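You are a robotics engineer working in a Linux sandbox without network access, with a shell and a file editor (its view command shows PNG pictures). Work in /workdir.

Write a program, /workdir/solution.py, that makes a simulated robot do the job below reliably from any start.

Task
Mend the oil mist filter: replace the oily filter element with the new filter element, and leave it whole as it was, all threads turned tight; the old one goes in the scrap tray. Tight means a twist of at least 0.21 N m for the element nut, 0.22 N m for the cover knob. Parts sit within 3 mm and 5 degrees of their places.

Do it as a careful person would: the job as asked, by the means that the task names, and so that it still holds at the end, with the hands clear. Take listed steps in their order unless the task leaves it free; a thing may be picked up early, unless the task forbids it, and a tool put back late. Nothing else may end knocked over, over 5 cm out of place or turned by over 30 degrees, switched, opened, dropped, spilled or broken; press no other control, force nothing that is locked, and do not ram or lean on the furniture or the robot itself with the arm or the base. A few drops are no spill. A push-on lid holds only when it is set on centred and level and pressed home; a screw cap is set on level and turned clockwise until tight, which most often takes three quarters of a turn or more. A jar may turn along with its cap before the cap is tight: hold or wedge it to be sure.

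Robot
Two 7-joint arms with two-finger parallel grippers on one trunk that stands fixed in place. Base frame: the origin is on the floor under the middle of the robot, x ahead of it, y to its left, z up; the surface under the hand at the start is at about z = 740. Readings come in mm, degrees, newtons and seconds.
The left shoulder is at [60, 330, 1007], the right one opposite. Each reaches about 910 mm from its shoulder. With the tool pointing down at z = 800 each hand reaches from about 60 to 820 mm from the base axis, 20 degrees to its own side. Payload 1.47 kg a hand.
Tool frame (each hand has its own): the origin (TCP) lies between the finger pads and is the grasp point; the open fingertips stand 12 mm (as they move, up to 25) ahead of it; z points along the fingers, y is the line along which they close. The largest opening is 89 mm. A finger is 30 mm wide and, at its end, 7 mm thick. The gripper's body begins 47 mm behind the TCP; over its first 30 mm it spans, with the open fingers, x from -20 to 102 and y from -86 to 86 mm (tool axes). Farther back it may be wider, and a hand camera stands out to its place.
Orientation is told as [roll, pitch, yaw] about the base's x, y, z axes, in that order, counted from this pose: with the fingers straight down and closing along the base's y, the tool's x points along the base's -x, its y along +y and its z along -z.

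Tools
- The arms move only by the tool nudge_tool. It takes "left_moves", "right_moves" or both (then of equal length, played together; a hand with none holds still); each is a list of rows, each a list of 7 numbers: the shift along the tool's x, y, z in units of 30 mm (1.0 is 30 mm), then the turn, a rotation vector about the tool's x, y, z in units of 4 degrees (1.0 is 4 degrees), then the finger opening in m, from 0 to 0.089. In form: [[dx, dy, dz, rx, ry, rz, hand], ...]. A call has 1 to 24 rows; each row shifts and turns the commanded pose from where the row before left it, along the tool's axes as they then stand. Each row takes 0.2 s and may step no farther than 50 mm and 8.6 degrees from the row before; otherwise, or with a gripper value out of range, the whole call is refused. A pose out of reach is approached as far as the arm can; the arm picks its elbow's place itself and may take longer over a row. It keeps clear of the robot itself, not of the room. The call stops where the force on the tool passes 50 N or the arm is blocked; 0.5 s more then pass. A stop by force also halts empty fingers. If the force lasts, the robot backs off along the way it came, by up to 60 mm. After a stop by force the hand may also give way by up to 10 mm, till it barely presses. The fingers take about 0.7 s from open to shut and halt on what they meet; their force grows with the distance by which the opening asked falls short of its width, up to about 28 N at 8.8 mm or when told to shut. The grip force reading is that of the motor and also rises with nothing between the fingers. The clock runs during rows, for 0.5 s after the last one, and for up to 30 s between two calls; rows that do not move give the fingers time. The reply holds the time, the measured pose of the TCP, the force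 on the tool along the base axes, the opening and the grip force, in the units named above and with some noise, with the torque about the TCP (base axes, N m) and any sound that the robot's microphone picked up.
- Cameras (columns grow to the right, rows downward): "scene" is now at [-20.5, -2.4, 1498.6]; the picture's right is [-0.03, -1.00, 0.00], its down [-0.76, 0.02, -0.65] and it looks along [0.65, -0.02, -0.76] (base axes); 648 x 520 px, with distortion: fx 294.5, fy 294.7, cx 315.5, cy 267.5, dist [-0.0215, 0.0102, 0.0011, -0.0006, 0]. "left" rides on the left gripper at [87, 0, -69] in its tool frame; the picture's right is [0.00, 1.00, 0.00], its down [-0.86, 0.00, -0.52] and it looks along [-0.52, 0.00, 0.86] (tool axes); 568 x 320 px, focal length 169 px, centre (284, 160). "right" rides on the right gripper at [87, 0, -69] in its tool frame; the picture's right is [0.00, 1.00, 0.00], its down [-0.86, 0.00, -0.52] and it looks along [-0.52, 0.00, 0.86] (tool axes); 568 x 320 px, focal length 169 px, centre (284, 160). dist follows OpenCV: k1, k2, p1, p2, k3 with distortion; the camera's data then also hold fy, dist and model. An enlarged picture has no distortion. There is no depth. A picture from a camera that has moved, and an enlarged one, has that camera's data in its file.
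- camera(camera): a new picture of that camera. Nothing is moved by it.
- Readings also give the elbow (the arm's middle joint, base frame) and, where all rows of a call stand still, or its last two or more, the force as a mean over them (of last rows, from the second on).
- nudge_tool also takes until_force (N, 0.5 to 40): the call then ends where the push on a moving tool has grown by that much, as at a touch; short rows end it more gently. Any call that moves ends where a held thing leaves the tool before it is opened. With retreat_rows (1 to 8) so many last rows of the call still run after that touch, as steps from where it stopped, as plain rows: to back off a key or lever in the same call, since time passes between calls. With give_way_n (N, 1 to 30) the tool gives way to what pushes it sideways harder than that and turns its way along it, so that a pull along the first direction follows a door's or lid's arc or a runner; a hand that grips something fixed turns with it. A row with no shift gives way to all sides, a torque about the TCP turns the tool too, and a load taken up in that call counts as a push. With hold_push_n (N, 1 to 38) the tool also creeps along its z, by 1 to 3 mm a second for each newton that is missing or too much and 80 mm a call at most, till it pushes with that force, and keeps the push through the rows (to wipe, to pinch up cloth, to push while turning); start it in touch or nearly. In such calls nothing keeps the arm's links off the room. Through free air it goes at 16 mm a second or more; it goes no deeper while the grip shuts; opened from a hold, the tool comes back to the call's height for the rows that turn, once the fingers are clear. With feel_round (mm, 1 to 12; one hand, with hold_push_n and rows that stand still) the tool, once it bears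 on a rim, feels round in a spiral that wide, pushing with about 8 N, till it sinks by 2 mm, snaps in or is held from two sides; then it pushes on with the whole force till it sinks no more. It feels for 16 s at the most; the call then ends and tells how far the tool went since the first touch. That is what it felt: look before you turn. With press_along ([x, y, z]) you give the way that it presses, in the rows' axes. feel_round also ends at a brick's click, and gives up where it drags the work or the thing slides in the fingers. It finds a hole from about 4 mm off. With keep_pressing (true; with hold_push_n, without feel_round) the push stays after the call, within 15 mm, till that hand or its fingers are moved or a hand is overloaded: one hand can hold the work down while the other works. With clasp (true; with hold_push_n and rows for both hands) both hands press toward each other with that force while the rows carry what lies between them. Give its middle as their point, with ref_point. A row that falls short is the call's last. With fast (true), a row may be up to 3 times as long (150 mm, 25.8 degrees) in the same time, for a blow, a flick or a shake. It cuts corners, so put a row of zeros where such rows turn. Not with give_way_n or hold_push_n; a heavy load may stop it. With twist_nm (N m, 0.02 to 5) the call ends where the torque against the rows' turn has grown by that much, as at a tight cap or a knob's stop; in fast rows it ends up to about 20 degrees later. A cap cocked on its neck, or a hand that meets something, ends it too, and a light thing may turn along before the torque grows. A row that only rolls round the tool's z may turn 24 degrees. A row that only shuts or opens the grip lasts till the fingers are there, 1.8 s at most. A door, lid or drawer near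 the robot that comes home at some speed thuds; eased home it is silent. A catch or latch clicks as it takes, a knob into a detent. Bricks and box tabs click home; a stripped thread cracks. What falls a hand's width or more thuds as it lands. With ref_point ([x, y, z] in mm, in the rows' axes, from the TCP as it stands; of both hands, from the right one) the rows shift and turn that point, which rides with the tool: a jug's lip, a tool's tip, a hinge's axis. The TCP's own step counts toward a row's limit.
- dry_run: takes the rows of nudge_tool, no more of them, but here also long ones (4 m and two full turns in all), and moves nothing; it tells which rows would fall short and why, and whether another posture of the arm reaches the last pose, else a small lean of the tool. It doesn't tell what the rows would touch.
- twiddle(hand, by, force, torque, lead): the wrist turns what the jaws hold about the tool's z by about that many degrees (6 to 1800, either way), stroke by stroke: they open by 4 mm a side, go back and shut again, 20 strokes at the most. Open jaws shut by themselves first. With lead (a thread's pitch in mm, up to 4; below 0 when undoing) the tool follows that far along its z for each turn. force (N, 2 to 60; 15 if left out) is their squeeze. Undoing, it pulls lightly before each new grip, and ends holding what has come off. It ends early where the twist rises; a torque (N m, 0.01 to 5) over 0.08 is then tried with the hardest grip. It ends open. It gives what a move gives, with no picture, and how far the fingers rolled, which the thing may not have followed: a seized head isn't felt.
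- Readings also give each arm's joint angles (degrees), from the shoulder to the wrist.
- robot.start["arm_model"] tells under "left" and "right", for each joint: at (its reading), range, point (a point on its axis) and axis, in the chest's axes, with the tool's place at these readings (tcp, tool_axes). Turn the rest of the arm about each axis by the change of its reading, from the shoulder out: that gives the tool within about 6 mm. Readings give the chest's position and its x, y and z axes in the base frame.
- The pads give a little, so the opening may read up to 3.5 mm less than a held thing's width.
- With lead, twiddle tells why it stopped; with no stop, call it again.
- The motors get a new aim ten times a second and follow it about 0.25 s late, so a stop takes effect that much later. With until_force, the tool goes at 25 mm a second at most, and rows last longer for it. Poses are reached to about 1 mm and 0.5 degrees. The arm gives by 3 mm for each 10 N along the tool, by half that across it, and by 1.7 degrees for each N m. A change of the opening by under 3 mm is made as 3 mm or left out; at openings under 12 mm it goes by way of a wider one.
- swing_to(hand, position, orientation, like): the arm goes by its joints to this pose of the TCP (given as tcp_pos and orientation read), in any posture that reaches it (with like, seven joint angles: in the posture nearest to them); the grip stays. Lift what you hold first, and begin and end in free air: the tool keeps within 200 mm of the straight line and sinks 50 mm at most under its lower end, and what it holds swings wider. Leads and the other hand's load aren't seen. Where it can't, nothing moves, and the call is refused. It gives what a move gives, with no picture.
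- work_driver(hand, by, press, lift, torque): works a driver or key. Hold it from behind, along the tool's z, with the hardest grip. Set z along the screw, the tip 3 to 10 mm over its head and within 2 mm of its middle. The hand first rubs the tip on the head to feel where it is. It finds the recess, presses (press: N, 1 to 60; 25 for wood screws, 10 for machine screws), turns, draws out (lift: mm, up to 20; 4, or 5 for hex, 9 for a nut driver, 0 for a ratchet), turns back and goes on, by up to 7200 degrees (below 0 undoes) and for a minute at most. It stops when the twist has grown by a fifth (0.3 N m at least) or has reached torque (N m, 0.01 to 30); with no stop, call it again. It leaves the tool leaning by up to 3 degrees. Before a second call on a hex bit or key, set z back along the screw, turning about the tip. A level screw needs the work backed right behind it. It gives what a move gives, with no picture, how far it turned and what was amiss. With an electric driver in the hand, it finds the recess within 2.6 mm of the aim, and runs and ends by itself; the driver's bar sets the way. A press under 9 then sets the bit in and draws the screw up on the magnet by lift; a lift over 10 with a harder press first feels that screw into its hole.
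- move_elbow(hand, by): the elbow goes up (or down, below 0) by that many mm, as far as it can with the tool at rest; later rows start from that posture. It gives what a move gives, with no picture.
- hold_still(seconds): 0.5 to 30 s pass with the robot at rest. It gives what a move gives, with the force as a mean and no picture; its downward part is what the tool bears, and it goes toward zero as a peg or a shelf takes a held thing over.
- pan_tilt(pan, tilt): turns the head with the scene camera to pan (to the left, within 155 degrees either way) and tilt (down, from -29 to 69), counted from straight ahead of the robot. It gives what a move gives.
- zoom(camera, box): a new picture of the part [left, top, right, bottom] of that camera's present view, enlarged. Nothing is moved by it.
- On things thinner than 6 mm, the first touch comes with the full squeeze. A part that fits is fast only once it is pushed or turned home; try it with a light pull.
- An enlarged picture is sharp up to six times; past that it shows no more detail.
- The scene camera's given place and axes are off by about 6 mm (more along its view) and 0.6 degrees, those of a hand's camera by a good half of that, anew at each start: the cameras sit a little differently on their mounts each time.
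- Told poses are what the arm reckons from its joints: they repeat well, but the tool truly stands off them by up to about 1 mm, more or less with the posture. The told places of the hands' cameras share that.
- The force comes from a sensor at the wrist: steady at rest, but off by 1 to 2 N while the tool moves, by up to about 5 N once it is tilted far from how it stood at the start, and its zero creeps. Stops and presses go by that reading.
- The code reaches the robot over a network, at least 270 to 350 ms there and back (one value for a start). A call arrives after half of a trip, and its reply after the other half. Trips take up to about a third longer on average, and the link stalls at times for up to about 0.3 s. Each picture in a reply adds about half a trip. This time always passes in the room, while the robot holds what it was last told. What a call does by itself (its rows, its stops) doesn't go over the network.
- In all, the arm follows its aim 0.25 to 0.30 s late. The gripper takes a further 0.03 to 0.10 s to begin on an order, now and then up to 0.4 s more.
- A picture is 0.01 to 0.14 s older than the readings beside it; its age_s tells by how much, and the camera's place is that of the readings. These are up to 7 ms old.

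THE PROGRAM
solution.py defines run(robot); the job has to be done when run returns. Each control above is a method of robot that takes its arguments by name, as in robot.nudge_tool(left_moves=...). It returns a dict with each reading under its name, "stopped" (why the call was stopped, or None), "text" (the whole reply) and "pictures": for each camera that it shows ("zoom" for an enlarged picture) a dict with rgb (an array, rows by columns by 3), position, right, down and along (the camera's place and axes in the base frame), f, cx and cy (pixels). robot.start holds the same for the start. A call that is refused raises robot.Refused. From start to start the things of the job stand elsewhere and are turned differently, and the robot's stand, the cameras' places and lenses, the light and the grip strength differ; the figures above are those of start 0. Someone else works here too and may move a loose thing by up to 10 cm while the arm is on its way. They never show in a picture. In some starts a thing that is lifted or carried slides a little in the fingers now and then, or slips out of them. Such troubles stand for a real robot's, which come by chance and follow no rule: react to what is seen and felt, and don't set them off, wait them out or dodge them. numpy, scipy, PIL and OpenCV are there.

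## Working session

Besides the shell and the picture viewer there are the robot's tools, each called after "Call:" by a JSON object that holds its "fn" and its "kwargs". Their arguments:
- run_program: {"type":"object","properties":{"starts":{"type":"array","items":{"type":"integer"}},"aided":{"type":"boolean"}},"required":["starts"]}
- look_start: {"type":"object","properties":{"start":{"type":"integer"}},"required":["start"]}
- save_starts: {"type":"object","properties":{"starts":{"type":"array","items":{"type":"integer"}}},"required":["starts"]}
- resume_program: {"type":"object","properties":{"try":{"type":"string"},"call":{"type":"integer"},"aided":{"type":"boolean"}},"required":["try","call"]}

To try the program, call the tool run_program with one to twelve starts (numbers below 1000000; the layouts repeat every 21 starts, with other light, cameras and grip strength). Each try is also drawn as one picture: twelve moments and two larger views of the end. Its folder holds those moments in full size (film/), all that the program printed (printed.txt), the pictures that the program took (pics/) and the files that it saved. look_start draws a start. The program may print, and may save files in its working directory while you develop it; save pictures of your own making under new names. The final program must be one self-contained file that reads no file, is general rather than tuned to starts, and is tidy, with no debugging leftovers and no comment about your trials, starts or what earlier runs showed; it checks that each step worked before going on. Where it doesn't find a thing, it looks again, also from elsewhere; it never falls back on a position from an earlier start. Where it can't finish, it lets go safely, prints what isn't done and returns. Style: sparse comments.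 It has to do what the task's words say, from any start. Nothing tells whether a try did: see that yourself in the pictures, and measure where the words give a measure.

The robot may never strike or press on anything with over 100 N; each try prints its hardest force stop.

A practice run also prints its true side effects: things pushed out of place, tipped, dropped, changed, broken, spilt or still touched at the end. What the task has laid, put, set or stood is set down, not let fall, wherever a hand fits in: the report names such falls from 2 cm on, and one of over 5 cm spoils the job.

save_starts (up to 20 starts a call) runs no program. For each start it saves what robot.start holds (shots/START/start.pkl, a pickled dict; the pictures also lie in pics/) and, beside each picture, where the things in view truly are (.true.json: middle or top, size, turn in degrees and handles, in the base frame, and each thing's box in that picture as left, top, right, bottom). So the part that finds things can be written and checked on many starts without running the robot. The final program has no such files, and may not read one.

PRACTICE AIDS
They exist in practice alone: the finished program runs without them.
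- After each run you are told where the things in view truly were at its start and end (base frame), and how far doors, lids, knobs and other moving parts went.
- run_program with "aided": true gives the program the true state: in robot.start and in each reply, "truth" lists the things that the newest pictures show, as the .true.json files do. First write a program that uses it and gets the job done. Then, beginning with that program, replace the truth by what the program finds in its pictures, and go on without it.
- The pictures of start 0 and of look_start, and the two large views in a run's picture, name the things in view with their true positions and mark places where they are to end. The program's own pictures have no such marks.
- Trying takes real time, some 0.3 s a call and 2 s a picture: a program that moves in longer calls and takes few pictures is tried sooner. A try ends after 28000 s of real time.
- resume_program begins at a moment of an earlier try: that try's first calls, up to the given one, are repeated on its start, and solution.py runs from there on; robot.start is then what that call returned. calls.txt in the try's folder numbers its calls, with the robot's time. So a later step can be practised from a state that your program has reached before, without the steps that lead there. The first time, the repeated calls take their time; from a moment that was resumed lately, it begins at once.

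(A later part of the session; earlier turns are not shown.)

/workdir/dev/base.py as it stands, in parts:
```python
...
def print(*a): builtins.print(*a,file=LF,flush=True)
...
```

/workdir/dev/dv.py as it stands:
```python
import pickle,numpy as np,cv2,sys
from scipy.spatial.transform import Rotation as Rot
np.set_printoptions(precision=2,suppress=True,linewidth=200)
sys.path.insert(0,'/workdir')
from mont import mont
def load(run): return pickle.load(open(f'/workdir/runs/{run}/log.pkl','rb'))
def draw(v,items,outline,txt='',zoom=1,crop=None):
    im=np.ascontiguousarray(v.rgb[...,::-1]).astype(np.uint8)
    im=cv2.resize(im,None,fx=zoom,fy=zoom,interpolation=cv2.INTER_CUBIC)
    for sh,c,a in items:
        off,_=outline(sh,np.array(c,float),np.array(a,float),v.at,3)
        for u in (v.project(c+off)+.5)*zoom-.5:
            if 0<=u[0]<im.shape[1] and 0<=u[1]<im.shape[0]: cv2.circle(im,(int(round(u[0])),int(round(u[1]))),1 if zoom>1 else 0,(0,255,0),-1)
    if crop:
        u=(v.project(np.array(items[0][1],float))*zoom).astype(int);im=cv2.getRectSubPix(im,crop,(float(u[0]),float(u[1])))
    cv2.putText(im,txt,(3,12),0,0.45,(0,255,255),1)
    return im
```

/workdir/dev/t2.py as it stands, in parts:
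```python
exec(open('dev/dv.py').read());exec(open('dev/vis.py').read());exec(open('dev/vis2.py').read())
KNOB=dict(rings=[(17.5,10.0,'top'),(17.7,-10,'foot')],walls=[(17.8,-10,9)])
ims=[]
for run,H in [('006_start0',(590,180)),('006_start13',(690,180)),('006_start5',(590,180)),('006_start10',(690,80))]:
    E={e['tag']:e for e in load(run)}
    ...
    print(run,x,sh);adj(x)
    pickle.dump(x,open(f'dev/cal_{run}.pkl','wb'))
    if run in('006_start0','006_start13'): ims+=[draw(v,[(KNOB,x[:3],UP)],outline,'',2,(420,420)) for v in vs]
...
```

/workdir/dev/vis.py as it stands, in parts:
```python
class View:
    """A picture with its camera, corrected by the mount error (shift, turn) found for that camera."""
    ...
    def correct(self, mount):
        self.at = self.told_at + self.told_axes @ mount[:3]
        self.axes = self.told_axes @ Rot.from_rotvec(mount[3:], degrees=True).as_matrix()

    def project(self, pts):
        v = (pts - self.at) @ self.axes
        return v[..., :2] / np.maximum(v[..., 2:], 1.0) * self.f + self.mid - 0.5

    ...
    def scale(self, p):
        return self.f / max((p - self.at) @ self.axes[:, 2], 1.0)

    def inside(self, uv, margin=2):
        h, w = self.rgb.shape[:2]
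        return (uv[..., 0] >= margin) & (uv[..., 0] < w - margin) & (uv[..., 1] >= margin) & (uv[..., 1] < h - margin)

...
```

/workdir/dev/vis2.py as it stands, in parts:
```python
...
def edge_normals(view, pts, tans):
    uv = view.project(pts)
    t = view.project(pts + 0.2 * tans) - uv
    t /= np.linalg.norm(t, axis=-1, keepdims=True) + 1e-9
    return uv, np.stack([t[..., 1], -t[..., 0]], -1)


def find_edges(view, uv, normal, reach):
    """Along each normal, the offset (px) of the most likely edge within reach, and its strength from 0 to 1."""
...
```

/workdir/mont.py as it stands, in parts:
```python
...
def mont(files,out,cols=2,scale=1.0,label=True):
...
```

```bash
cd /workdir && cat dev/e5.py dev/e4.py dev/kin.py
```

```text
def undo(a,H,w,ztip,name,pitch=1.0):
    z=ztip+tips(w);az=azim(H)
    a.grip=(w+16)/1000
    a.go([*H,z+30],ori(az));a.go([*H,z],still=2)
    a.pic(name+'_open',[*H,ztip+8],70)
    a.roll(150+a.q[6],still=0) if 0 else a.roll(150+a.q[6])
    for k in range(16):
        f0=a.f[2];a.grip=0
        rows=[[0,0,0,0,0,0,0]]
        if k==0:
            a.fingers(0)
            for j in range(3): a.roll(-1.5,show='  brk')
            rows=a.rollrows(-295.5)
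        else: rows+=a.rollrows(-300)
        a.call(rows+[[0,0,-(pitch*300/360+4)/30,0,0,0,0]]+[[0]*7]*3,'pull')
        z+=pitch*300/360
        if a.p[2]>z+2.2:
            print('free after',k+1);break
        a.grip=(w+10)/1000
        a.call([[0,0,4/30,0,0,0,0],[0,0,0,0,0,0,a.grip]]+a.rollrows(300),False)
    r=a.go([*H,z+45],until_force=6)
    if r['stopped']: raise SystemExit
    a.roll(150)
def park(a,P,h,w,name,R=None):
    a.go([*P,a.cp[2]],R);a.go([*P,750+h+8]);a.go([*P,750+h-25],until_force=4,step=4);a.go(a.cp,still=3)
    a.fingers(min(89,w+16));a.go(a.cp+[0,0,45]);a.pic(name+'_parked',[*P,a.cp[2]-70],110);tr(name)

def test(a,H,w,ztip,name,mode):
    a.grip=(w+16)/1000
    a.go([*H,ztip+tips(w)+30],ori(azim(H)));a.settle(np.array([*H,ztip+tips(w)]))
    a.roll(100+a.q[6]);a.fingers(0,2);a.pic('x',[*H,900],50);tr(name)
    for j in range(6): a.call(a.rollrows(-3)+[[0]*7]*2,'  loosen')
    a.roll(-162);a.pic('x',[*H,900],50);tr(name)
    if mode in(0,1):
        a.roll(130)
        for j in range(45):
            a.call(a.rollrows(3)+[[0]*7]*2,'  tight')
            if abs(a.tq[2])>(0.4 if mode==0 else 1.2):break
    elif mode==2:
        a.roll(240,rate=24,twist_nm=0.1);a.call([[0]*7]*3,'  rest');a.pic('x',[*H,900],50);tr(name)
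        a.roll(40,rate=2,twist_nm=0.2);a.call([[0]*7]*3,'  rest')
    elif mode==3:
        a.roll(240,rate=12,twist_nm=0.3);a.call([[0]*7]*3,'  rest')
    elif mode==4:
        a.take(a.r.twiddle(hand='left',by=400,force=25,torque=0.3,lead=1.0),'twiddle');a.sync()
    a.pic('x',[*H,900],50);tr(name)
    a.fingers(w+14,2);a.roll(a.q[6]);a.go([*H,ztip+tips(w)+30],ori(azim(H)))
def run(robot):
  try:
    for o in robot.start['truth']:TR[o['name']]=o
    a=Arm(robot);b=Arm(robot,'right');H=np.array(TR['filter cover']['centre'][:2]);az=azim(H)
    mode={687:0,732:1,765:2,731:3,808:4}[int(TR['new filter element']['centre'][0])]
    b.go([250,-450,1100]);a.swing([H[0]-60,H[1],1040],ori(az),[20,0,0,90,0,80,0])
    test(a,H,36,901,'knob',mode)
    undo(a,H,36,901,'knob');a.pic('knob_held',a.p+[0,0,-15],70);tr('knob')
    park(a,H+[-80,150],tips(36)+3,36,'knob')
    a.grip=0.089
    a.go([*a.cp[:2],960]);a.go([*H,960],ori(az,45));a.go([*H,880],step=20,still=2);a.fingers(0,2)
    assert not a.go([*H,1000],step=15,until_force=12)['stopped']
    P=H+[90,300]
    park(a,P,78,60,'cover',ori(azim(P),45))
    a.go([*a.cp[:2],980]);a.go([*H,980],ori(az))
    test(a,H,28,873,'nut',mode)
  finally: pickle.dump(LOG,open('log.pkl','wb'))
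def pick(a,P,z,w,R,name):
    a.grip=min(89,w+22)/1000
    a.go([*a.cp[:2],980]);a.go([*P,980],R);a.go([*P,z+60]);a.pic(name+'_pre',[*P,z-15],100);a.settle(np.array([*P,z+40]));a.go([*P,z],step=15,still=2);a.fingers(0,2)
def screw(a,H,w,name,zseat,goal):
    a.roll(-150+a.q[6]) if 0 else None
    for k in range(14):
        a.fingers(0,show=False)
        z=a.cp[2];print('z over seat',a.p[2]-zseat)
        near=a.p[2]-zseat<2.6
        if k==0: a.go([*H,z-1.5],still=2,show='push')
        r=a.roll(145+a.q[6],rate=13 if near else 24,twist_nm=0.08);a.pic(name+'_s',[*H,a.p[2]-15],70);tr(name)
        if r['stopped']:break
        a.go([*H,a.p[2]+2.5],still=3,show='pull')
        a.go([*H,a.p[2]-1.5],show=False)
        a.fingers(w+10,show=False);a.roll(a.q[6]-145,show=False)
    a.fingers(w+10);a.roll(a.q[6]-100);a.fingers(0,2)
    for j in range(45):
        a.call(a.rollrows(2)+[[0]*7]*2,'  tight')
        if abs(a.tq[2])>goal:break
    a.fingers(w+14,2);a.go(a.cp+[0,0,50]);a.pic(name+'_done',[*H,900],90);tr(name)
def run(robot):
  try:
    a=Arm(robot);H=np.array([590,180.]);az=azim(H)
    N=np.array([687,-18.]);pick(a,N,796,46,ori(azim(N),40),'new')
    a.go([*N,970]);a.settle(np.array([*H,965]),ori(az,40));a.pic('new_held',a.p+[0,0,14],90);tr('new')
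    a.go([*H,835],until_force=5);a.go(a.cp,still=3);a.fingers(66);a.go([*H,950]);a.pic('new_in',[*H,862],90);tr('new')
    P=np.array([512,489.]);pick(a,P,751.5+tips(44),44,ori(azim(P)),'disc')
    a.go([*P,950]);a.settle(np.array([*H,940]),ori(az));a.pic('disc_held',a.p+[0,0,-15],80);tr('disc')
    a.go([*H,875],until_force=5);a.go(a.cp,still=3);a.fingers(60);a.go([*H,950]);a.pic('disc_in',[*H,870],90);tr('disc')
    P=np.array([510,410.]);pick(a,P,753+tips(28),28,ori(azim(P)),'nut')
    a.go([*P,950]);a.go([*H,945],ori(az));a.roll(a.q[6]-145);a.settle(np.array([*H,942]));a.pic('nut_held',a.p+[0,0,-15],80);tr('nut')
    a.go([*H,890],until_force=4);a.go(a.cp,still=3);a.pic('nut_on',a.p+[0,0,-15],80);tr('nut')
    screw(a,H,28,'nut',873+tips(28),0.30);a.roll(a.q[6])
    P=np.array([681,480.]);pick(a,P,828,58,ori(azim(P),45),'cover')
    a.go([*P,1000]);a.settle(np.array([*H,995]),ori(az,45));a.pic('cover_held',a.p+[0,0,14],110);tr('cover')
    a.go([*H,870],until_force=5);a.go(a.cp,still=3);a.fingers(80);a.go([*H,970]);a.pic('cover_in',[*H,890],110);tr('cover')
    P=np.array([511,329.]);pick(a,P,753+tips(36),36,ori(azim(P)),'knob')
    a.go([*P,950]);a.go([*H,945],ori(az));a.roll(a.q[6]-145);a.settle(np.array([*H,942]));a.pic('knob_held',a.p+[0,0,-15],80);tr('knob')
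    a.go([*H,915],until_force=4);a.go(a.cp,still=3);a.pic('knob_on',a.p+[0,0,-15],80);tr('knob')
    screw(a,H,36,'knob',901+tips(36),0.9)
  finally: pickle.dump(LOG,open('log.pkl','wb'))
import numpy as np,pickle
from scipy.spatial.transform import Rotation as Rot
from scipy.optimize import least_squares
s=pickle.load(open('/workdir/shots/0/start.pkl','rb'))
def fk(hand,q):
    m=s['arm_model'][hand]
    R=np.eye(3);t=np.zeros(3);pts=[]
    for p,a,d in zip(m['point'],m['axis'],np.radians(np.array(q)-m['at'])):
        p=np.array(p);a=np.array(a);a=a/np.linalg.norm(a)
        pts.append(R@p+t)
        Ri=Rot.from_rotvec(a*d).as_matrix()
        t=t+R@(p-Ri@p);R=R@Ri
    c=np.array(s['chest position'])
    return R@np.array(m['tcp'])+t+c,R@np.array(m['tool_axes']).T,np.array(pts)+c
R0=np.diag([-1.,1,-1])
def ori(az,tilt,spin):
    return Rot.from_euler('z',az,degrees=True).as_matrix()@Rot.from_euler('y',-tilt,degrees=True).as_matrix()@Rot.from_euler('z',spin,degrees=True).as_matrix()@R0
def ik(hand,p,R,q0=None):
    m=s['arm_model'][hand];q0=np.array(m['at'] if q0 is None else q0);rg=np.array(m['range'])
    def f(q):
        a,b,_=fk(hand,q)
        return np.r_[a-p,300*Rot.from_matrix(b@R.T).as_rotvec(),0.002*(q-q0)]
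    r=least_squares(f,q0,bounds=(rg[:,0],rg[:,1]))
    return r.x,np.linalg.norm(r.fun[:6])
if __name__=='__main__':
    np.set_printoptions(precision=0,suppress=True)
    for p,t in [((590,180,923),0),((690,80,923),0),((690,80,950),0),((690,80,980),0),((690,80,1000),0),((690,80,1000),20),((690,80,1000),30),((845,8,800),30),((845,8,800),40),((845,8,800),45),((817,-60,800),40),((817,-60,800),45),((817,-60,800),55),((729,-124,800),30),((635,-190,800),20),((635,-190,800),30),((635,-190,900),30)]:
        az=np.degrees(np.arctan2(p[1]-330,p[0]-60))
        q,e=ik('left',np.array(p),ori(az,t,180),[40,0,0,100,0,90,0])
        print(p,t,round(az),q,round(e,1))
```

```bash
cd /workdir && cat shots/0/pics/*scene.true.json | head -c 3000; ls shots/0 shots/0/pics; cat tab.py; python3 tab.py; ls runs/006_start0 runs/006_start0/pics | head -60; cat dev/e3.py
```

```text
{"time_s": 0.0, "things": [{"name": "new filter element", "centre": [687.0, -18.0, 780.0], "size": [46.0, 46.0, 60.0], "yaw": 30.0, "tilt": 0, "foot_top_z": [750.0, 810.0], "box": [308, 236, 321, 258]}, {"name": "pressure disc", "centre": [590.0, 180.0, 866.0], "size": [44.0, 44.0, 8.0], "yaw": -90.0, "tilt": 0, "foot_top_z": [862.0, 870.0], "box": [241, 246, 256, 257]}, {"name": "filter cover", "centre": [590.0, 180.0, 850.0], "size": [68.0, 68.0, 96.0], "yaw": -90.0, "tilt": 0, "foot_top_z": [802.0, 898.0], "box": [237, 240, 263, 271]}, {"name": "element nut", "centre": [590.0, 180.0, 878.0], "size": [28.0, 28.0, 16.0], "yaw": -90.0, "tilt": 0, "foot_top_z": [870.0, 886.0], "box": [243, 245, 253, 252]}, {"name": "cover knob", "centre": [590.0, 180.0, 908.0], "size": [36.0, 36.0, 21.0], "yaw": -90.0, "tilt": 0, "foot_top_z": [898.0, 919.0], "box": [240, 234, 253, 246]}, {"name": "oily filter element", "centre": [590.0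, 180.0, 832.0], "size": [46.0, 46.0, 60.0], "yaw": -90.0, "tilt": 0, "foot_top_z": [802.0, 862.0], "box": [243, 250, 260, 271]}, {"name": "scrap", "top": [535.0, -90.0, 754.0], "size": [124.0, 94.0], "yaw": -90.0}, {"name": "scrap tray", "centre": [535.0, -90.0, 767.0], "size": [130.0, 100.0, 35.0], "yaw": -90.0, "tilt": 0, "foot_top_z": [750.0, 785.0], "box": [318, 268, 362, 300]}]}shots/0:
pics
start.pkl

shots/0/pics:
000_left.json
000_left.png
000_left.true.json
000_right.json
000_right.png
000_right.true.json
000_scene.json
000_scene.png
000_scene.true.json
import json,pickle,glob,os
import numpy as np
for i in sorted(int(os.path.basename(d)) for d in glob.glob('shots/*')):
    D={}
    for c in ('scene','left','right'):
        for o in json.load(open(f'shots/{i}/pics/000_{c}.true.json'))['things']: D[o['name']]=o
    s=pickle.load(open(f'shots/{i}/start.pkl','rb'))
    g=lambda n:(D[n].get('centre') or D[n].get('top'))[:2]+[D[n]['yaw']] if n in D else None
    print(i,'H',g('filter cover'),'N',g('new filter element'),'T',g('scrap'),'B',g('mist filter kit board'),s['left_tcp_pos'],s['right_tcp_pos'],s['head pan, tilt'],s['chest position'], [n for n in D if n not in ('new filter element','pressure disc','filter cover','element nut','cover knob','oily filter element','scrap','scrap tray','mist filter housing','mist filter kit board')])
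0 H [590.0, 180.0, -90.0] N [687.0, -18.0, 30.0] T [535.0, -90.0, -90.0] B None [331.6, 208.3, 1185.4] [377.3, -103.6, 1110.5] [-1.7, 49.3] [0.2, 0.0, 1006.9] []
1 H [590.0, 180.0, -90.0] N [732.0, 23.0, -171.0] T [535.0, -90.0, -90.0] B None [323.5, 220.9, 1166.0] [376.6, -107.4, 1137.4] [5.0, 49.2] [-0.1, -0.1, 1006.9] []
2 H [640.0, 130.0, -90.0] N [765.0, -29.0, 76.0] T [585.0, -140.0, -90.0] B None [343.3, 613.0, 1098.6] [362.7, -147.6, 1184.9] [1.5, 47.0] [0.0, -0.0, 1007.0] []
3 H [590.0, 180.0, -90.0] N [731.0, -13.0, 150.0] T [535.0, -90.0, -90.0] B None [349.5, 176.7, 1145.1] [372.2, -120.2, 1150.0] [4.0, 48.6] [-0.0, -0.0, 1007.0] []
4 H [690.0, 130.0, -90.0] N [808.0, -9.0, 155.0] T [635.0, -140.0, -90.0] B None [358.3, 157.9, 1097.6] [372.6, -121.7, 1106.4] [-4.5, 45.9] [-0.0, -0.0, 1007.0] []
5 H [590.0, 180.0, -90.0] N [691.0, 147.0, -95.0] T [535.0, -90.0, -90.0] B None [309.4, 240.0, 1198.4] [388.1, -49.7, 1103.1] [15.7, 56.7] [-0.0, 0.0, 1007.0] []
6 H [590.0, 180.0, -90.0] N [679.0, 34.0, -26.0] T [535.0, -90.0, -90.0] B None [345.0, 185.4, 1188.2] [383.8, -75.9, 1168.8] [7.3, 49.2] [-0.1, -0.0, 1006.9] []
7 H [590.0, 80.0, -90.0] N [729.0, -124.0, 20.0] T [539.0, -106.0, -73.0] B None [367.9, 134.0, 1161.6] [366.5, -138.0, 1144.1] [2.9, 50.0] [-0.0, -0.0, 1007.0] []
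8 H [690.0, 180.0, -90.0] N [815.0, -27.0, 41.0] T [646.0, 16.0, 25.0] B None [401.4, 230.1, 1100.2] [384.8, -72.5, 1201.0] [3.7, 45.0] [-0.0, 0.0, 1006.9] []
9 H [590.0, 80.0, -90.0] N [725.0, -49.0, 8.0] T [544.0, -102.0, -176.0] B [620.0, 80.0, -90.0] [417.1, 201.1, 1102.9] [350.0, -176.5, 1098.2] [-6.9, 49.1] [0.1, 0.0, 1007.0] []
10 H [690.0, 80.0, -90.0] N [691.0, -56.0, -114.0] T [635.0, -190.0, -90.0] B None [362.6, 149.0, 1112.4] [338.4, -197.5, 1182.7] [-0.4, 45.1] [-0.1, -0.1, 1007.1] []
11 H [640.0, 130.0, -90.0] N [777.0, -41.0, 18.0] T [585.0, -140.0, -90.0] B None [356.9, 160.1, 1139.3] [361.4, -148.9, 1125.8] [3.9, 46.1] [0.1, -0.1, 1007.1] []
12 H [640.0, 130.0, -90.0] N [776.0, -28.0, 13.0] T [585.0, -140.0, -90.0] B None [367.1, 137.8, 1179.4] [358.7, -155.9, 1184.9] [-6.4, 48.1] [0.1, -0.0, 1007.0] []
13 H [690.0, 180.0, -90.0] N [845.0, 8.0, 107.0] T [635.0, -90.0, -90.0] B None [387.1, 253.6, 1123.4] [376.8, -108.0, 1102.8] [7.6, 35.6] [-0.1, 0.0, 1007.2] []
14 H [640.0, 130.0, -90.0] N [662.0, 0.0, 12.0] T [585.0, -140.0, -90.0] B None [356.9, 161.5, 1135.6] [377.2, -105.0, 1099.3] [-2.7, 47.2] [-0.0, 0.2, 1006.9] []
15 H [640.0, 130.0, -90.0] N [728.0, -3.0, 134.0] T [585.0, -140.0, -90.0] B None [354.8, 166.4, 1165.3] [376.0, -108.7, 1127.3] [0.9, 46.8] [-0.1, 0.0, 1007.0] []
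16 H [690.0, 180.0, -90.0] N [790.0, 14.0, 146.0] T [635.0, -90.0, -90.0] B None [381.9, 260.8, 1132.0] [369.7, -129.7, 1177.3] [0.3, 45.0] [0.1, 0.1, 1007.1] []
17 H [690.0, 130.0, -90.0] N [817.0, -60.0, -133.0] T [635.0, -46.0, -118.0] B None [357.2, 160.0, 1143.0] [369.6, -128.9, 1175.3] [5.8, 44.9] [0.2, -0.0, 1006.9] []
18 H [690.0, 230.0, -90.0] N [808.0, 174.0, -155.0] T [635.0, -40.0, -90.0] B None [411.6, 319.9, 1112.1] [385.7, -67.2, 1155.5] [8.3, 42.7] [-0.1, -0.0, 1006.8] []
19 H [640.0, 130.0, -90.0] N [749.0, -76.0, -84.0] T [585.0, -140.0, -90.0] B None [346.8, 182.3, 1194.3] [362.7, -147.3, 1139.0] [0.3, 46.4] [0.1, 0.2, 1006.9] []
runs/006_start0:
calls.txt
film
film.png
log.pkl
log.txt
pics
printed.txt
solution.py

runs/006_start0/pics:
000_left.json
000_left.png
000_right.json
000_right.png
000_scene.json
000_scene.png
004_scene.json
004_scene.png
005_zoom.json
005_zoom.png
007_left.json
007_left.png
008_zoom.json
008_zoom.png
011_zoom.json
011_zoom.png
013_zoom.json
013_zoom.png
016_zoom.json
016_zoom.png
020_zoom.json
020_zoom.png
053_zoom.json
053_zoom.png
062_zoom.json
062_zoom.png
066_zoom.json
066_zoom.png
069_zoom.json
069_zoom.png
072_zoom.json
072_zoom.png
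073_zoom.json
073_zoom.png
081_zoom.json
081_zoom.png
085_zoom.json
085_zoom.png
088_zoom.json
088_zoom.png
118_zoom.json
118_zoom.png
126_zoom.json
126_zoom.png
129_zoom.json
129_zoom.png
132_zoom.json
132_zoom.png
135_zoom.json
def undo(a,H,w,ztip,name,pitch=1.25):
    z=ztip+tips(w);az=azim(H)
    a.grip=(w+16)/1000
    a.go([*H,z+30],ori(az));a.go([*H,z],still=2)
    a.pic(name+'_open',[*H,ztip+8],70)
    a.roll(150+a.q[6],still=0) if 0 else a.roll(150+a.q[6])
    for k in range(16):
        f0=a.f[2];a.grip=0
        rows=[[0,0,0,0,0,0,0]]
        if k==0:
            a.fingers(0)
            for j in range(3): a.roll(-1.5,show='  brk')
            rows=a.rollrows(-295.5)
        else: rows+=a.rollrows(-300)
        a.call(rows+[[0,0,-(pitch*300/360+3)/30,0,0,0,0]]+[[0]*7]*3,'pull')
        z+=pitch*300/360
        if a.f[2]-f0>-1.8:
            print('free after',k+1);break
        a.grip=(w+10)/1000
        a.call([[0,0,.1,0,0,0,0],[0,0,0,0,0,0,a.grip]]+a.rollrows(300),False)
    r=a.go([*H,z+45],until_force=6)
    if r['stopped']: raise SystemExit
    a.roll(150)
def park(a,P,h,w,name,R=None):
    a.go([*P,a.cp[2]],R);a.go([*P,750+h+8]);a.go([*P,750+h-25],until_force=4,step=4);a.go(a.cp,still=3)
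    a.fingers(min(89,w+16));a.go(a.cp+[0,0,45]);a.pic(name+'_parked',[*P,a.cp[2]-70],110);tr(name)
def run(robot):
  try:
    for o in robot.start['truth']:TR[o['name']]=o
    a=Arm(robot);b=Arm(robot,'right');H=np.array(TR['filter cover']['centre'][:2]);az=azim(H)
    b.go([250,-450,1100]);a.swing([330,480,1100],ori(20),[-20,-20,0,100,0,100,0])
    a.pic('survey',cam='scene');a.pic('survey_z',[H[0]+30,H[1]-60,790],420,cam='scene')
    a.go([H[0]-90,H[1],1040],ori(az,25));a.pic('over')
    a.pic('cal0',[*H,900],110)
    a.go([*H,965],ori(az));a.pic('cal1',[*H,915],70)
    a.roll(120);a.pic('cal2',[*H,915],70)
    a.roll(-240);a.pic('cal3',[*H,915],70)
    a.roll(120)
    undo(a,H,36,901,'knob');a.pic('knob_held',a.p+[0,0,-15],70);tr('knob')
    park(a,H+[-80,150],tips(36)+3,36,'knob')
    a.grip=0.089
    a.go([*a.cp[:2],960]);a.go([*H,960],ori(az,45));a.pic('cover_above',[*H,890],110);a.go([*H,880],step=20,still=2);a.fingers(0,2);a.pic('cover_grip',[*H,890],110)
    assert not a.go([*H,1000],step=15,until_force=12)['stopped'];a.pic('cover_held',a.p+[0,0,10],110);a.pic('cover_side',[*H,920],200,cam='scene');tr('cover')
    P=H+[90,300]
    park(a,P,78,60,'cover',ori(azim(P),45))
    a.go([*a.cp[:2],980]);a.go([*H,980],ori(az));a.pic('nut_above',[*H,885],80)
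    undo(a,H,28,873,'nut');a.pic('nut_held',a.p+[0,0,-15],70);tr('nut')
    park(a,H+[-80,230],tips(28)+3,28,'nut')
    a.grip=0.062
    a.go([*a.cp[:2],950]);a.go([*H,950],ori(az));a.pic('disc_above',[*H,885],80);a.go([*H,863.5+tips(44)],step=15,still=2);a.fingers(0,2);a.pic('disc_grip',[*H,870],80)
    a.go([*H,950],step=10);a.pic('disc_held',a.p+[0,0,-15],80);tr('disc')
    park(a,H+[-80,310],tips(44)+1.5,44,'disc')
    a.grip=0.07
    a.go([*a.cp[:2],960]);a.go([*H,960],ori(az,40));a.pic('old_above',[*H,870],90);a.go([*H,848],step=20,still=2);a.fingers(0,2);a.pic('old_grip',[*H,862],90)
    a.go([*H,970],step=15);a.pic('old_held',a.p+[0,0,10],90);tr('oily')
    T=np.array(TR['scrap']['top'][:2])
    park(a,T,50,46,'oily',ori(azim(T),40))
    a.go([*a.cp[:2],960]);a.go([*H,960],ori(az,40));a.pic('bare',[*H,850],140);a.pic('bare_side',[*H,850],160,cam='scene');a.pic('end',cam='scene')
  finally: pickle.dump(LOG,open('log.pkl','wb'))
```

View /workdir/start0/pics/000_scene.png

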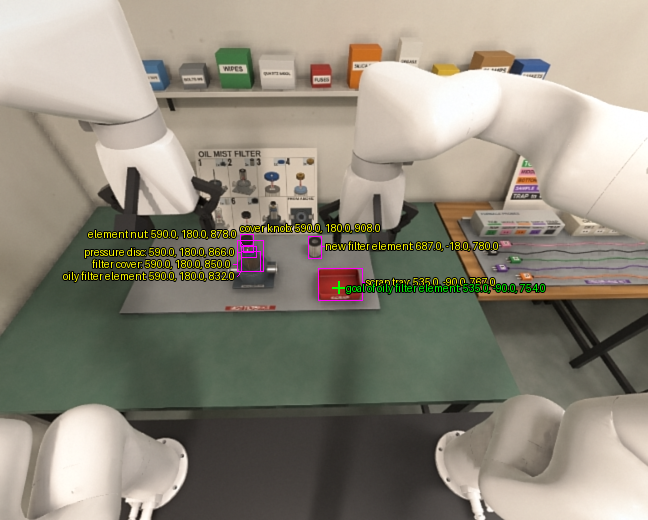

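```bash
cd /workdir && cat dev/show.py mont.py && python3 dev/show.py 006_start0 survey_z over cal0 cal1 knob_held knob_parked cover_above cover_held cover_parked nut_above nut_held disc_held
```

```text
import sys,pickle,cv2,numpy as np
sys.path.insert(0,'/workdir')
from mont import mont
def show(run,tags,out='pics/a.png',cols=3,scale=1.0):
    L=pickle.load(open(f'/workdir/runs/{run}/log.pkl','rb'));ims=[]
    for e in L:
        if any(e['tag']==t or (t.endswith('*') and e['tag'].startswith(t[:-1])) for t in tags):
            i=np.ascontiguousarray(e['pic']['rgb'][...,::-1]);
            if i.shape[0]>320: i=cv2.resize(i,None,fx=320/i.shape[0],fy=320/i.shape[0],interpolation=cv2.INTER_AREA)
            cv2.putText(i,e['tag'],(3,12),0,0.45,(0,255,255),1);ims.append(i)
    mont(ims,out,cols,scale)
if __name__=='__main__': show(sys.argv[1],sys.argv[2:])
import sys,cv2,numpy as np
def mont(files,out,cols=2,scale=1.0,label=True):
    ims=[cv2.imread(f) if isinstance(f,str) else f for f in files]
    ims=[cv2.resize(i,None,fx=scale,fy=scale,interpolation=cv2.INTER_CUBIC if scale>1 else cv2.INTER_AREA) for i in ims]
    h=max(i.shape[0] for i in ims); w=max(i.shape[1] for i in ims)
    rows=(len(ims)+cols-1)//cols
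    M=np.zeros((rows*h,cols*w,3),np.uint8)
    for k,i in enumerate(ims):
        i=i.copy()
        if label and isinstance(files[k],str): cv2.putText(i,files[k].split('/')[-1],(3,12),0,0.4,(0,255,255),1)
        M[k//cols*h:k//cols*h+i.shape[0],k%cols*w:k%cols*w+i.shape[1]]=i
    cv2.imwrite(out,M)
if __name__=='__main__':
    mont(sys.argv[4:],sys.argv[1],int(sys.argv[2]),float(sys.argv[3]))
```

View /workdir/pics/a.png

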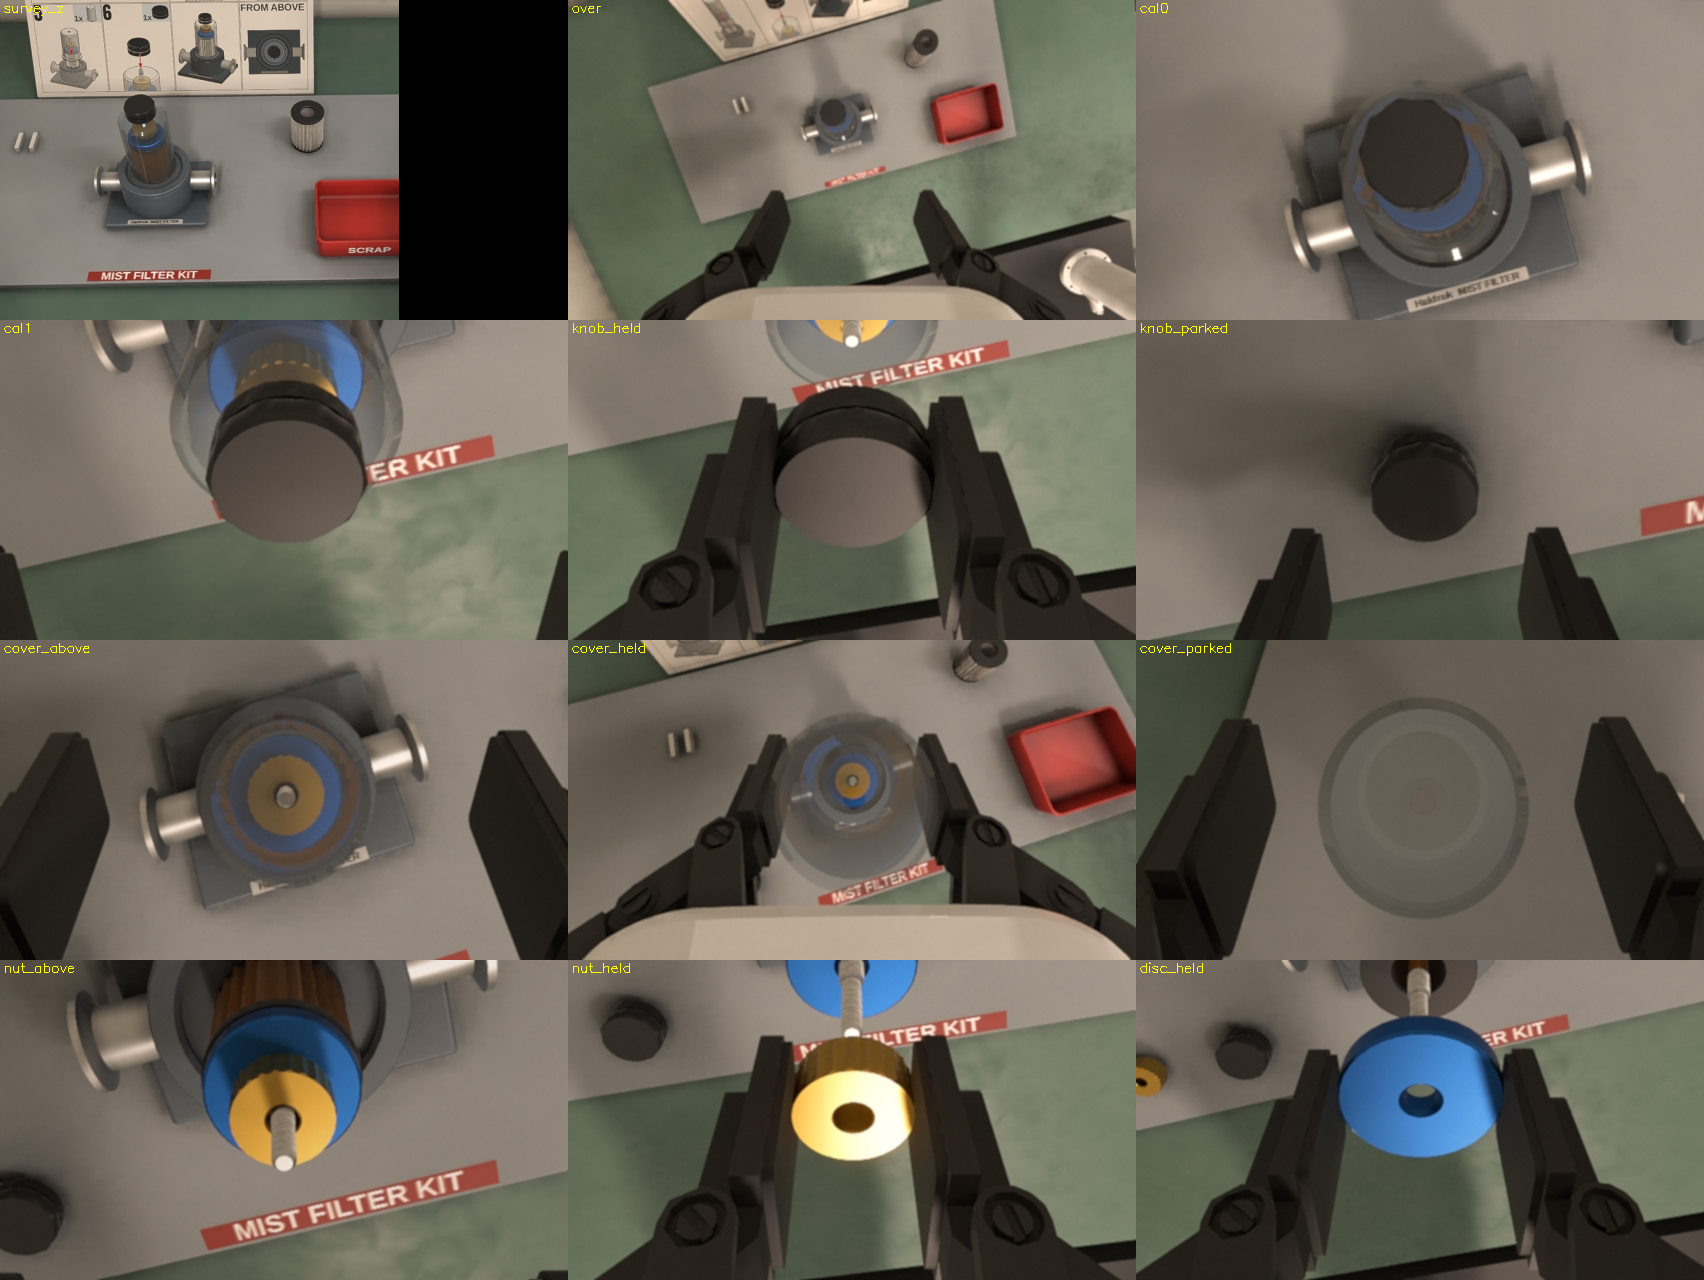

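```bash
cd /workdir && python3 - <<'E'
import json,glob,pickle
zs=set()
for f in glob.glob('shots/*/pics/*.true.json'):
    for o in json.load(open(f))['things']:
        if 'foot_top_z' in o: zs.add((o['name'],tuple(o['foot_top_z']),tuple(o['size'])))
for z in sorted(zs):print(z)
s=pickle.load(open('shots/0/start.pkl','rb'));print(s['arm_model']['left']['range'])
E
python3 dev/show.py 006_start0 bare bare_side old_above old_held cover_side disc_above; grep -n "dry" runs/*/calls.txt | head -3
```

```text
('cover knob', (898.0, 919.0), (36.0, 36.0, 21.0))
('element nut', (870.0, 886.0), (28.0, 28.0, 16.0))
('filter cover', (802.0, 898.0), (68.0, 68.0, 96.0))
('mist filter housing', (750.0, 907.0), (152.0, 110.0, 157.0))
('mist filter kit board', (740.0, 759.0), (780.0, 330.0, 19.0))
('new filter element', (750.0, 810.0), (46.0, 46.0, 60.0))
('oily filter element', (802.0, 862.0), (46.0, 46.0, 60.0))
('pressure disc', (862.0, 870.0), (44.0, 44.0, 8.0))
('scrap tray', (750.0, 785.0), (130.0, 100.0, 35.0))
[[-175.0, 175.0], [-116.0, 118.0], [-175.0, 175.0], [-3.0, 181.0], [-175.0, 175.0], [-95.0, 178.0], [-175.0, 175.0]]
```

View /workdir/pics/a.png

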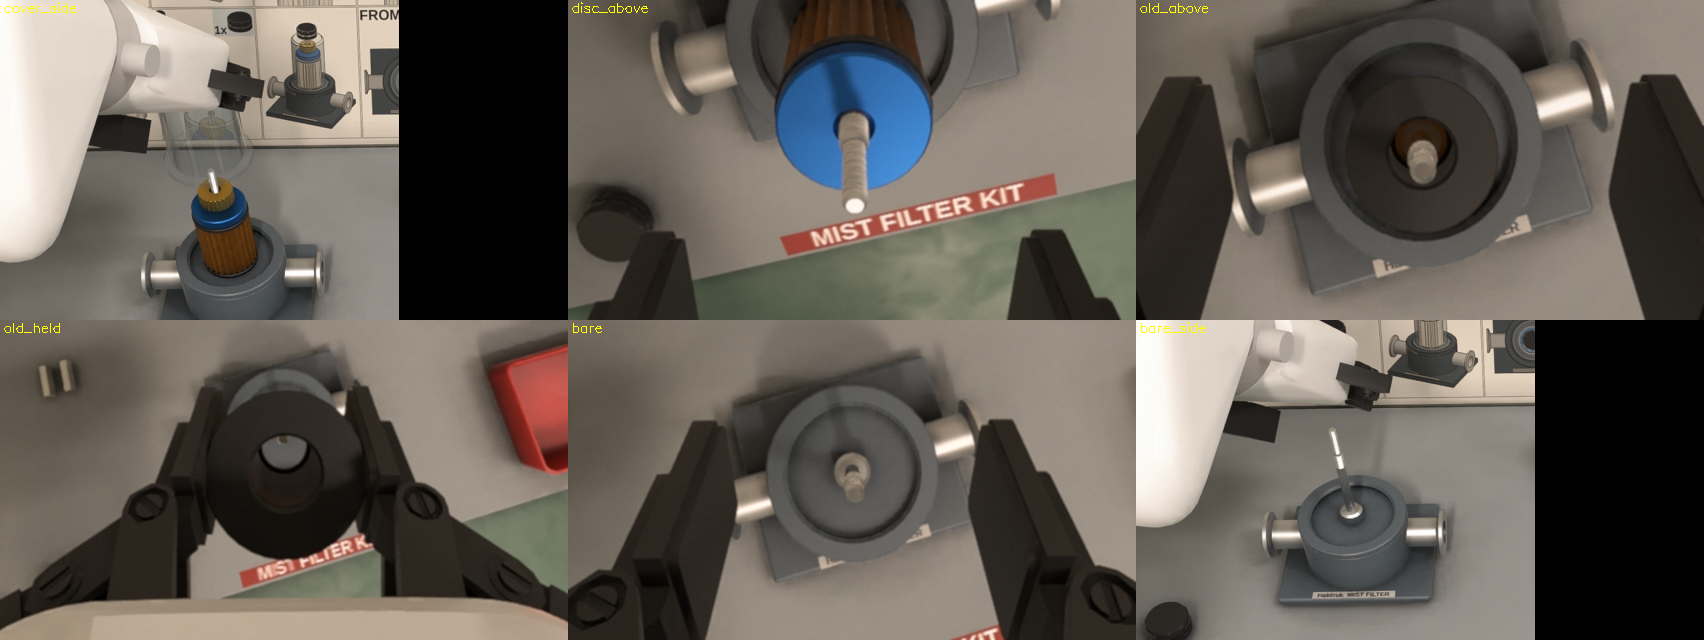

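```bash
cd /workdir && cat > dev/t3.py <<'E'
exec(open('dev/dv.py').read());exec(open('dev/vis.py').read());exec(open('dev/vis2.py').read())
from scipy.optimize import least_squares
RG=dict(ktop=[16.9,919,1,.05],nut=[14,886,1,.05],nuth=[5,886,1,.05],disc=[22,870,1,.05],disch=[6,870,1,.05],rod=[3,907,1,.05],rimo=[45,808,2,3],rimi=[35.5,808,2,3],el=[23,862,1,.05],elh=[11,862,1,.05],cov=[29,898,1,.05],spig=[9.5,806,1,3])
F={'cal0':['ktop','rimo'],'cal1':['ktop'],'cal2':['ktop'],'cal3':['ktop'],'knob_open':['ktop'],'cover_above':['cov','nut','disc','rimo'],'cover_grip':['cov','nut','disc'],'nut_above':['nut','disc','rod','rimo','rimi'],'nut_open':['nut','rod','nuth'],'disc_above':['disc','rod','disch','rimo','rimi'],'disc_grip':['disc','disch','rod'],'old_above':['el','elh','rimo','rimi'],'old_grip':['el','elh'],'bare':['rimo','rimi','spig']}
runs=[('006_start0',(590,180)),('006_start13',(690,180)),('006_start5',(590,180))]
names=list(RG);x=np.r_[[v for n in names for v in RG[n][:2]]].astype(float);sp=[v for n in names for v in RG[n][2:]]
V=[]
for run,H in runs:
    E={e['tag']:e for e in load(run)};c=pickle.load(open(f'dev/cal_{run}.pkl','rb'))
    x=np.r_[x,c[:2],0,c[3:]];sp+= [3,3,1,4,4,4,.4,.4,.4]
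    V.append({t:View(E[t]['pic']) for t in F})
sp=np.array(sp);x0=x.copy();K=2*len(names)
for i in range(3):x0[K+9*i+3:K+9*i+9]=0
ph=np.linspace(0,2*np.pi,90,endpoint=False);C=np.c_[np.cos(ph),np.sin(ph),0*ph];T=np.c_[-np.sin(ph),np.cos(ph),0*ph]
def ring(x,i,n):
    j=names.index(n);y=x[K+9*i:K+9*i+9];return C*x[2*j]+[y[0],y[1],y[2]+x[2*j+1]]
for reach in(2.5,2,1.5,1,.8,.6):
    M=[]
    for i in range(3):
        for t,v in V[i].items():
            v.correct(x[K+9*i+3:K+9*i+9])
            for n in F[t]:
                P=ring(x,i,n);uv,nr=edge_normals(v,P,T);k=v.inside(uv,4);sc=v.scale(P.mean(0))
                if k.sum()<5:continue
                s,st=find_edges(v,uv[k],nr[k],max(1.5,reach*sc));M.append((i,t,n,k,uv[k]+nr[k]*s[:,None],nr[k],st,sc))
    def res(x,split=False):
        for i in range(3):
            for v in V[i].values():v.correct(x[K+9*i+3:K+9*i+9])
        r=[((V[i][t].project(ring(x,i,n)[k])-uv)*nr).sum(1)/sc*st for i,t,n,k,uv,nr,st,sc in M]
        return r if split else np.r_[np.concatenate(r),(x-x0)/sp*.3]
    x=least_squares(res,x,loss='cauchy',f_scale=.1+.1*reach,max_nfev=12).x
print({n:x[2*j:2*j+2].round(2).tolist() for j,n in enumerate(names)})
for i in range(3):print(x[K+9*i:K+9*i+9]);pickle.dump(x[K+9*i:K+9*i+9],open(f'dev/cal2_{runs[i][0]}.pkl','wb'))
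print([(m[1],m[2],round(float(np.median(np.abs(r/np.maximum(m[6],.05)))),2)) for m,r in zip(M,res(x,1)) if m[0]==0])
ims=[]
for t in('cal0','cal1','knob_open','cover_above'):
    v=V[0][t];im=cv2.resize(np.ascontiguousarray(np.clip(v.rgb[...,::-1]*1.5,0,255)).astype(np.uint8),None,fx=2,fy=2,interpolation=cv2.INTER_CUBIC)
    for n in F[t]:
        for u in (v.project(ring(x,0,n))[::2]+.5)*2-.5: cv2.circle(im,(int(round(u[0])),int(round(u[1]))),1,(0,255,0),-1)
    ims.append(im[60:580,280:850])
mont(ims,'pics/a.png',2)
E
python3 dev/t3.py
```

```text
{'ktop': [16.53, 919.02], 'nut': [13.61, 885.93], 'nuth': [4.72, 886.0], 'disc': [21.5, 870.02], 'disch': [5.81, 869.81], 'rod': [2.01, 906.96], 'rimo': [45.8, 807.03], 'rimi': [36.53, 808.29], 'el': [22.76, 861.99], 'elh': [10.38, 856.5], 'cov': [28.94, 894.78], 'spig': [9.4, 811.02]}
[589.76 179.43  -0.57  -0.96   0.92  -3.15   0.08   0.52   0.17]
[689.62 180.2   -0.61   0.18  -0.05   3.28   0.29   0.28   0.36]
[590.3  180.2   -0.33   4.64   0.59   3.76   0.25  -0.1    0.21]
[('cal0', 'ktop', 0.21), ('cal0', 'rimo', 0.22), ('cal1', 'ktop', 0.06), ('cal2', 'ktop', 0.13), ('cal3', 'ktop', 0.13), ('knob_open', 'ktop', 0.09), ('cover_above', 'cov', 0.11), ('cover_above', 'nut', 0.1), ('cover_above', 'disc', 0.3), ('cover_above', 'rimo', 0.17), ('cover_grip', 'cov', 0.44), ('cover_grip', 'nut', 0.07), ('cover_grip', 'disc', 0.36), ('nut_above', 'nut', 0.09), ('nut_above', 'disc', 0.31), ('nut_above', 'rod', 0.06), ('nut_above', 'rimo', 0.27), ('nut_above', 'rimi', 0.11), ('nut_open', 'nut', 0.04), ('nut_open', 'rod', 0.04), ('nut_open', 'nuth', 0.08), ('disc_above', 'disc', 0.22), ('disc_above', 'rod', 0.06), ('disc_above', 'disch', 0.14), ('disc_above', 'rimo', 0.24), ('disc_above', 'rimi', 0.11), ('disc_grip', 'disc', 0.31),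 ('disc_grip', 'disch', 0.13), ('disc_grip', 'rod', 0.12), ('old_above', 'el', 0.19), ('old_above', 'elh', 0.15), ('old_above', 'rimo', 0.18), ('old_above', 'rimi', 0.15), ('old_grip', 'el', 0.39), ('old_grip', 'elh', 0.33), ('bare', 'rimo', 0.22), ('bare', 'rimi', 0.19), ('bare', 'spig', 0.25)]
```

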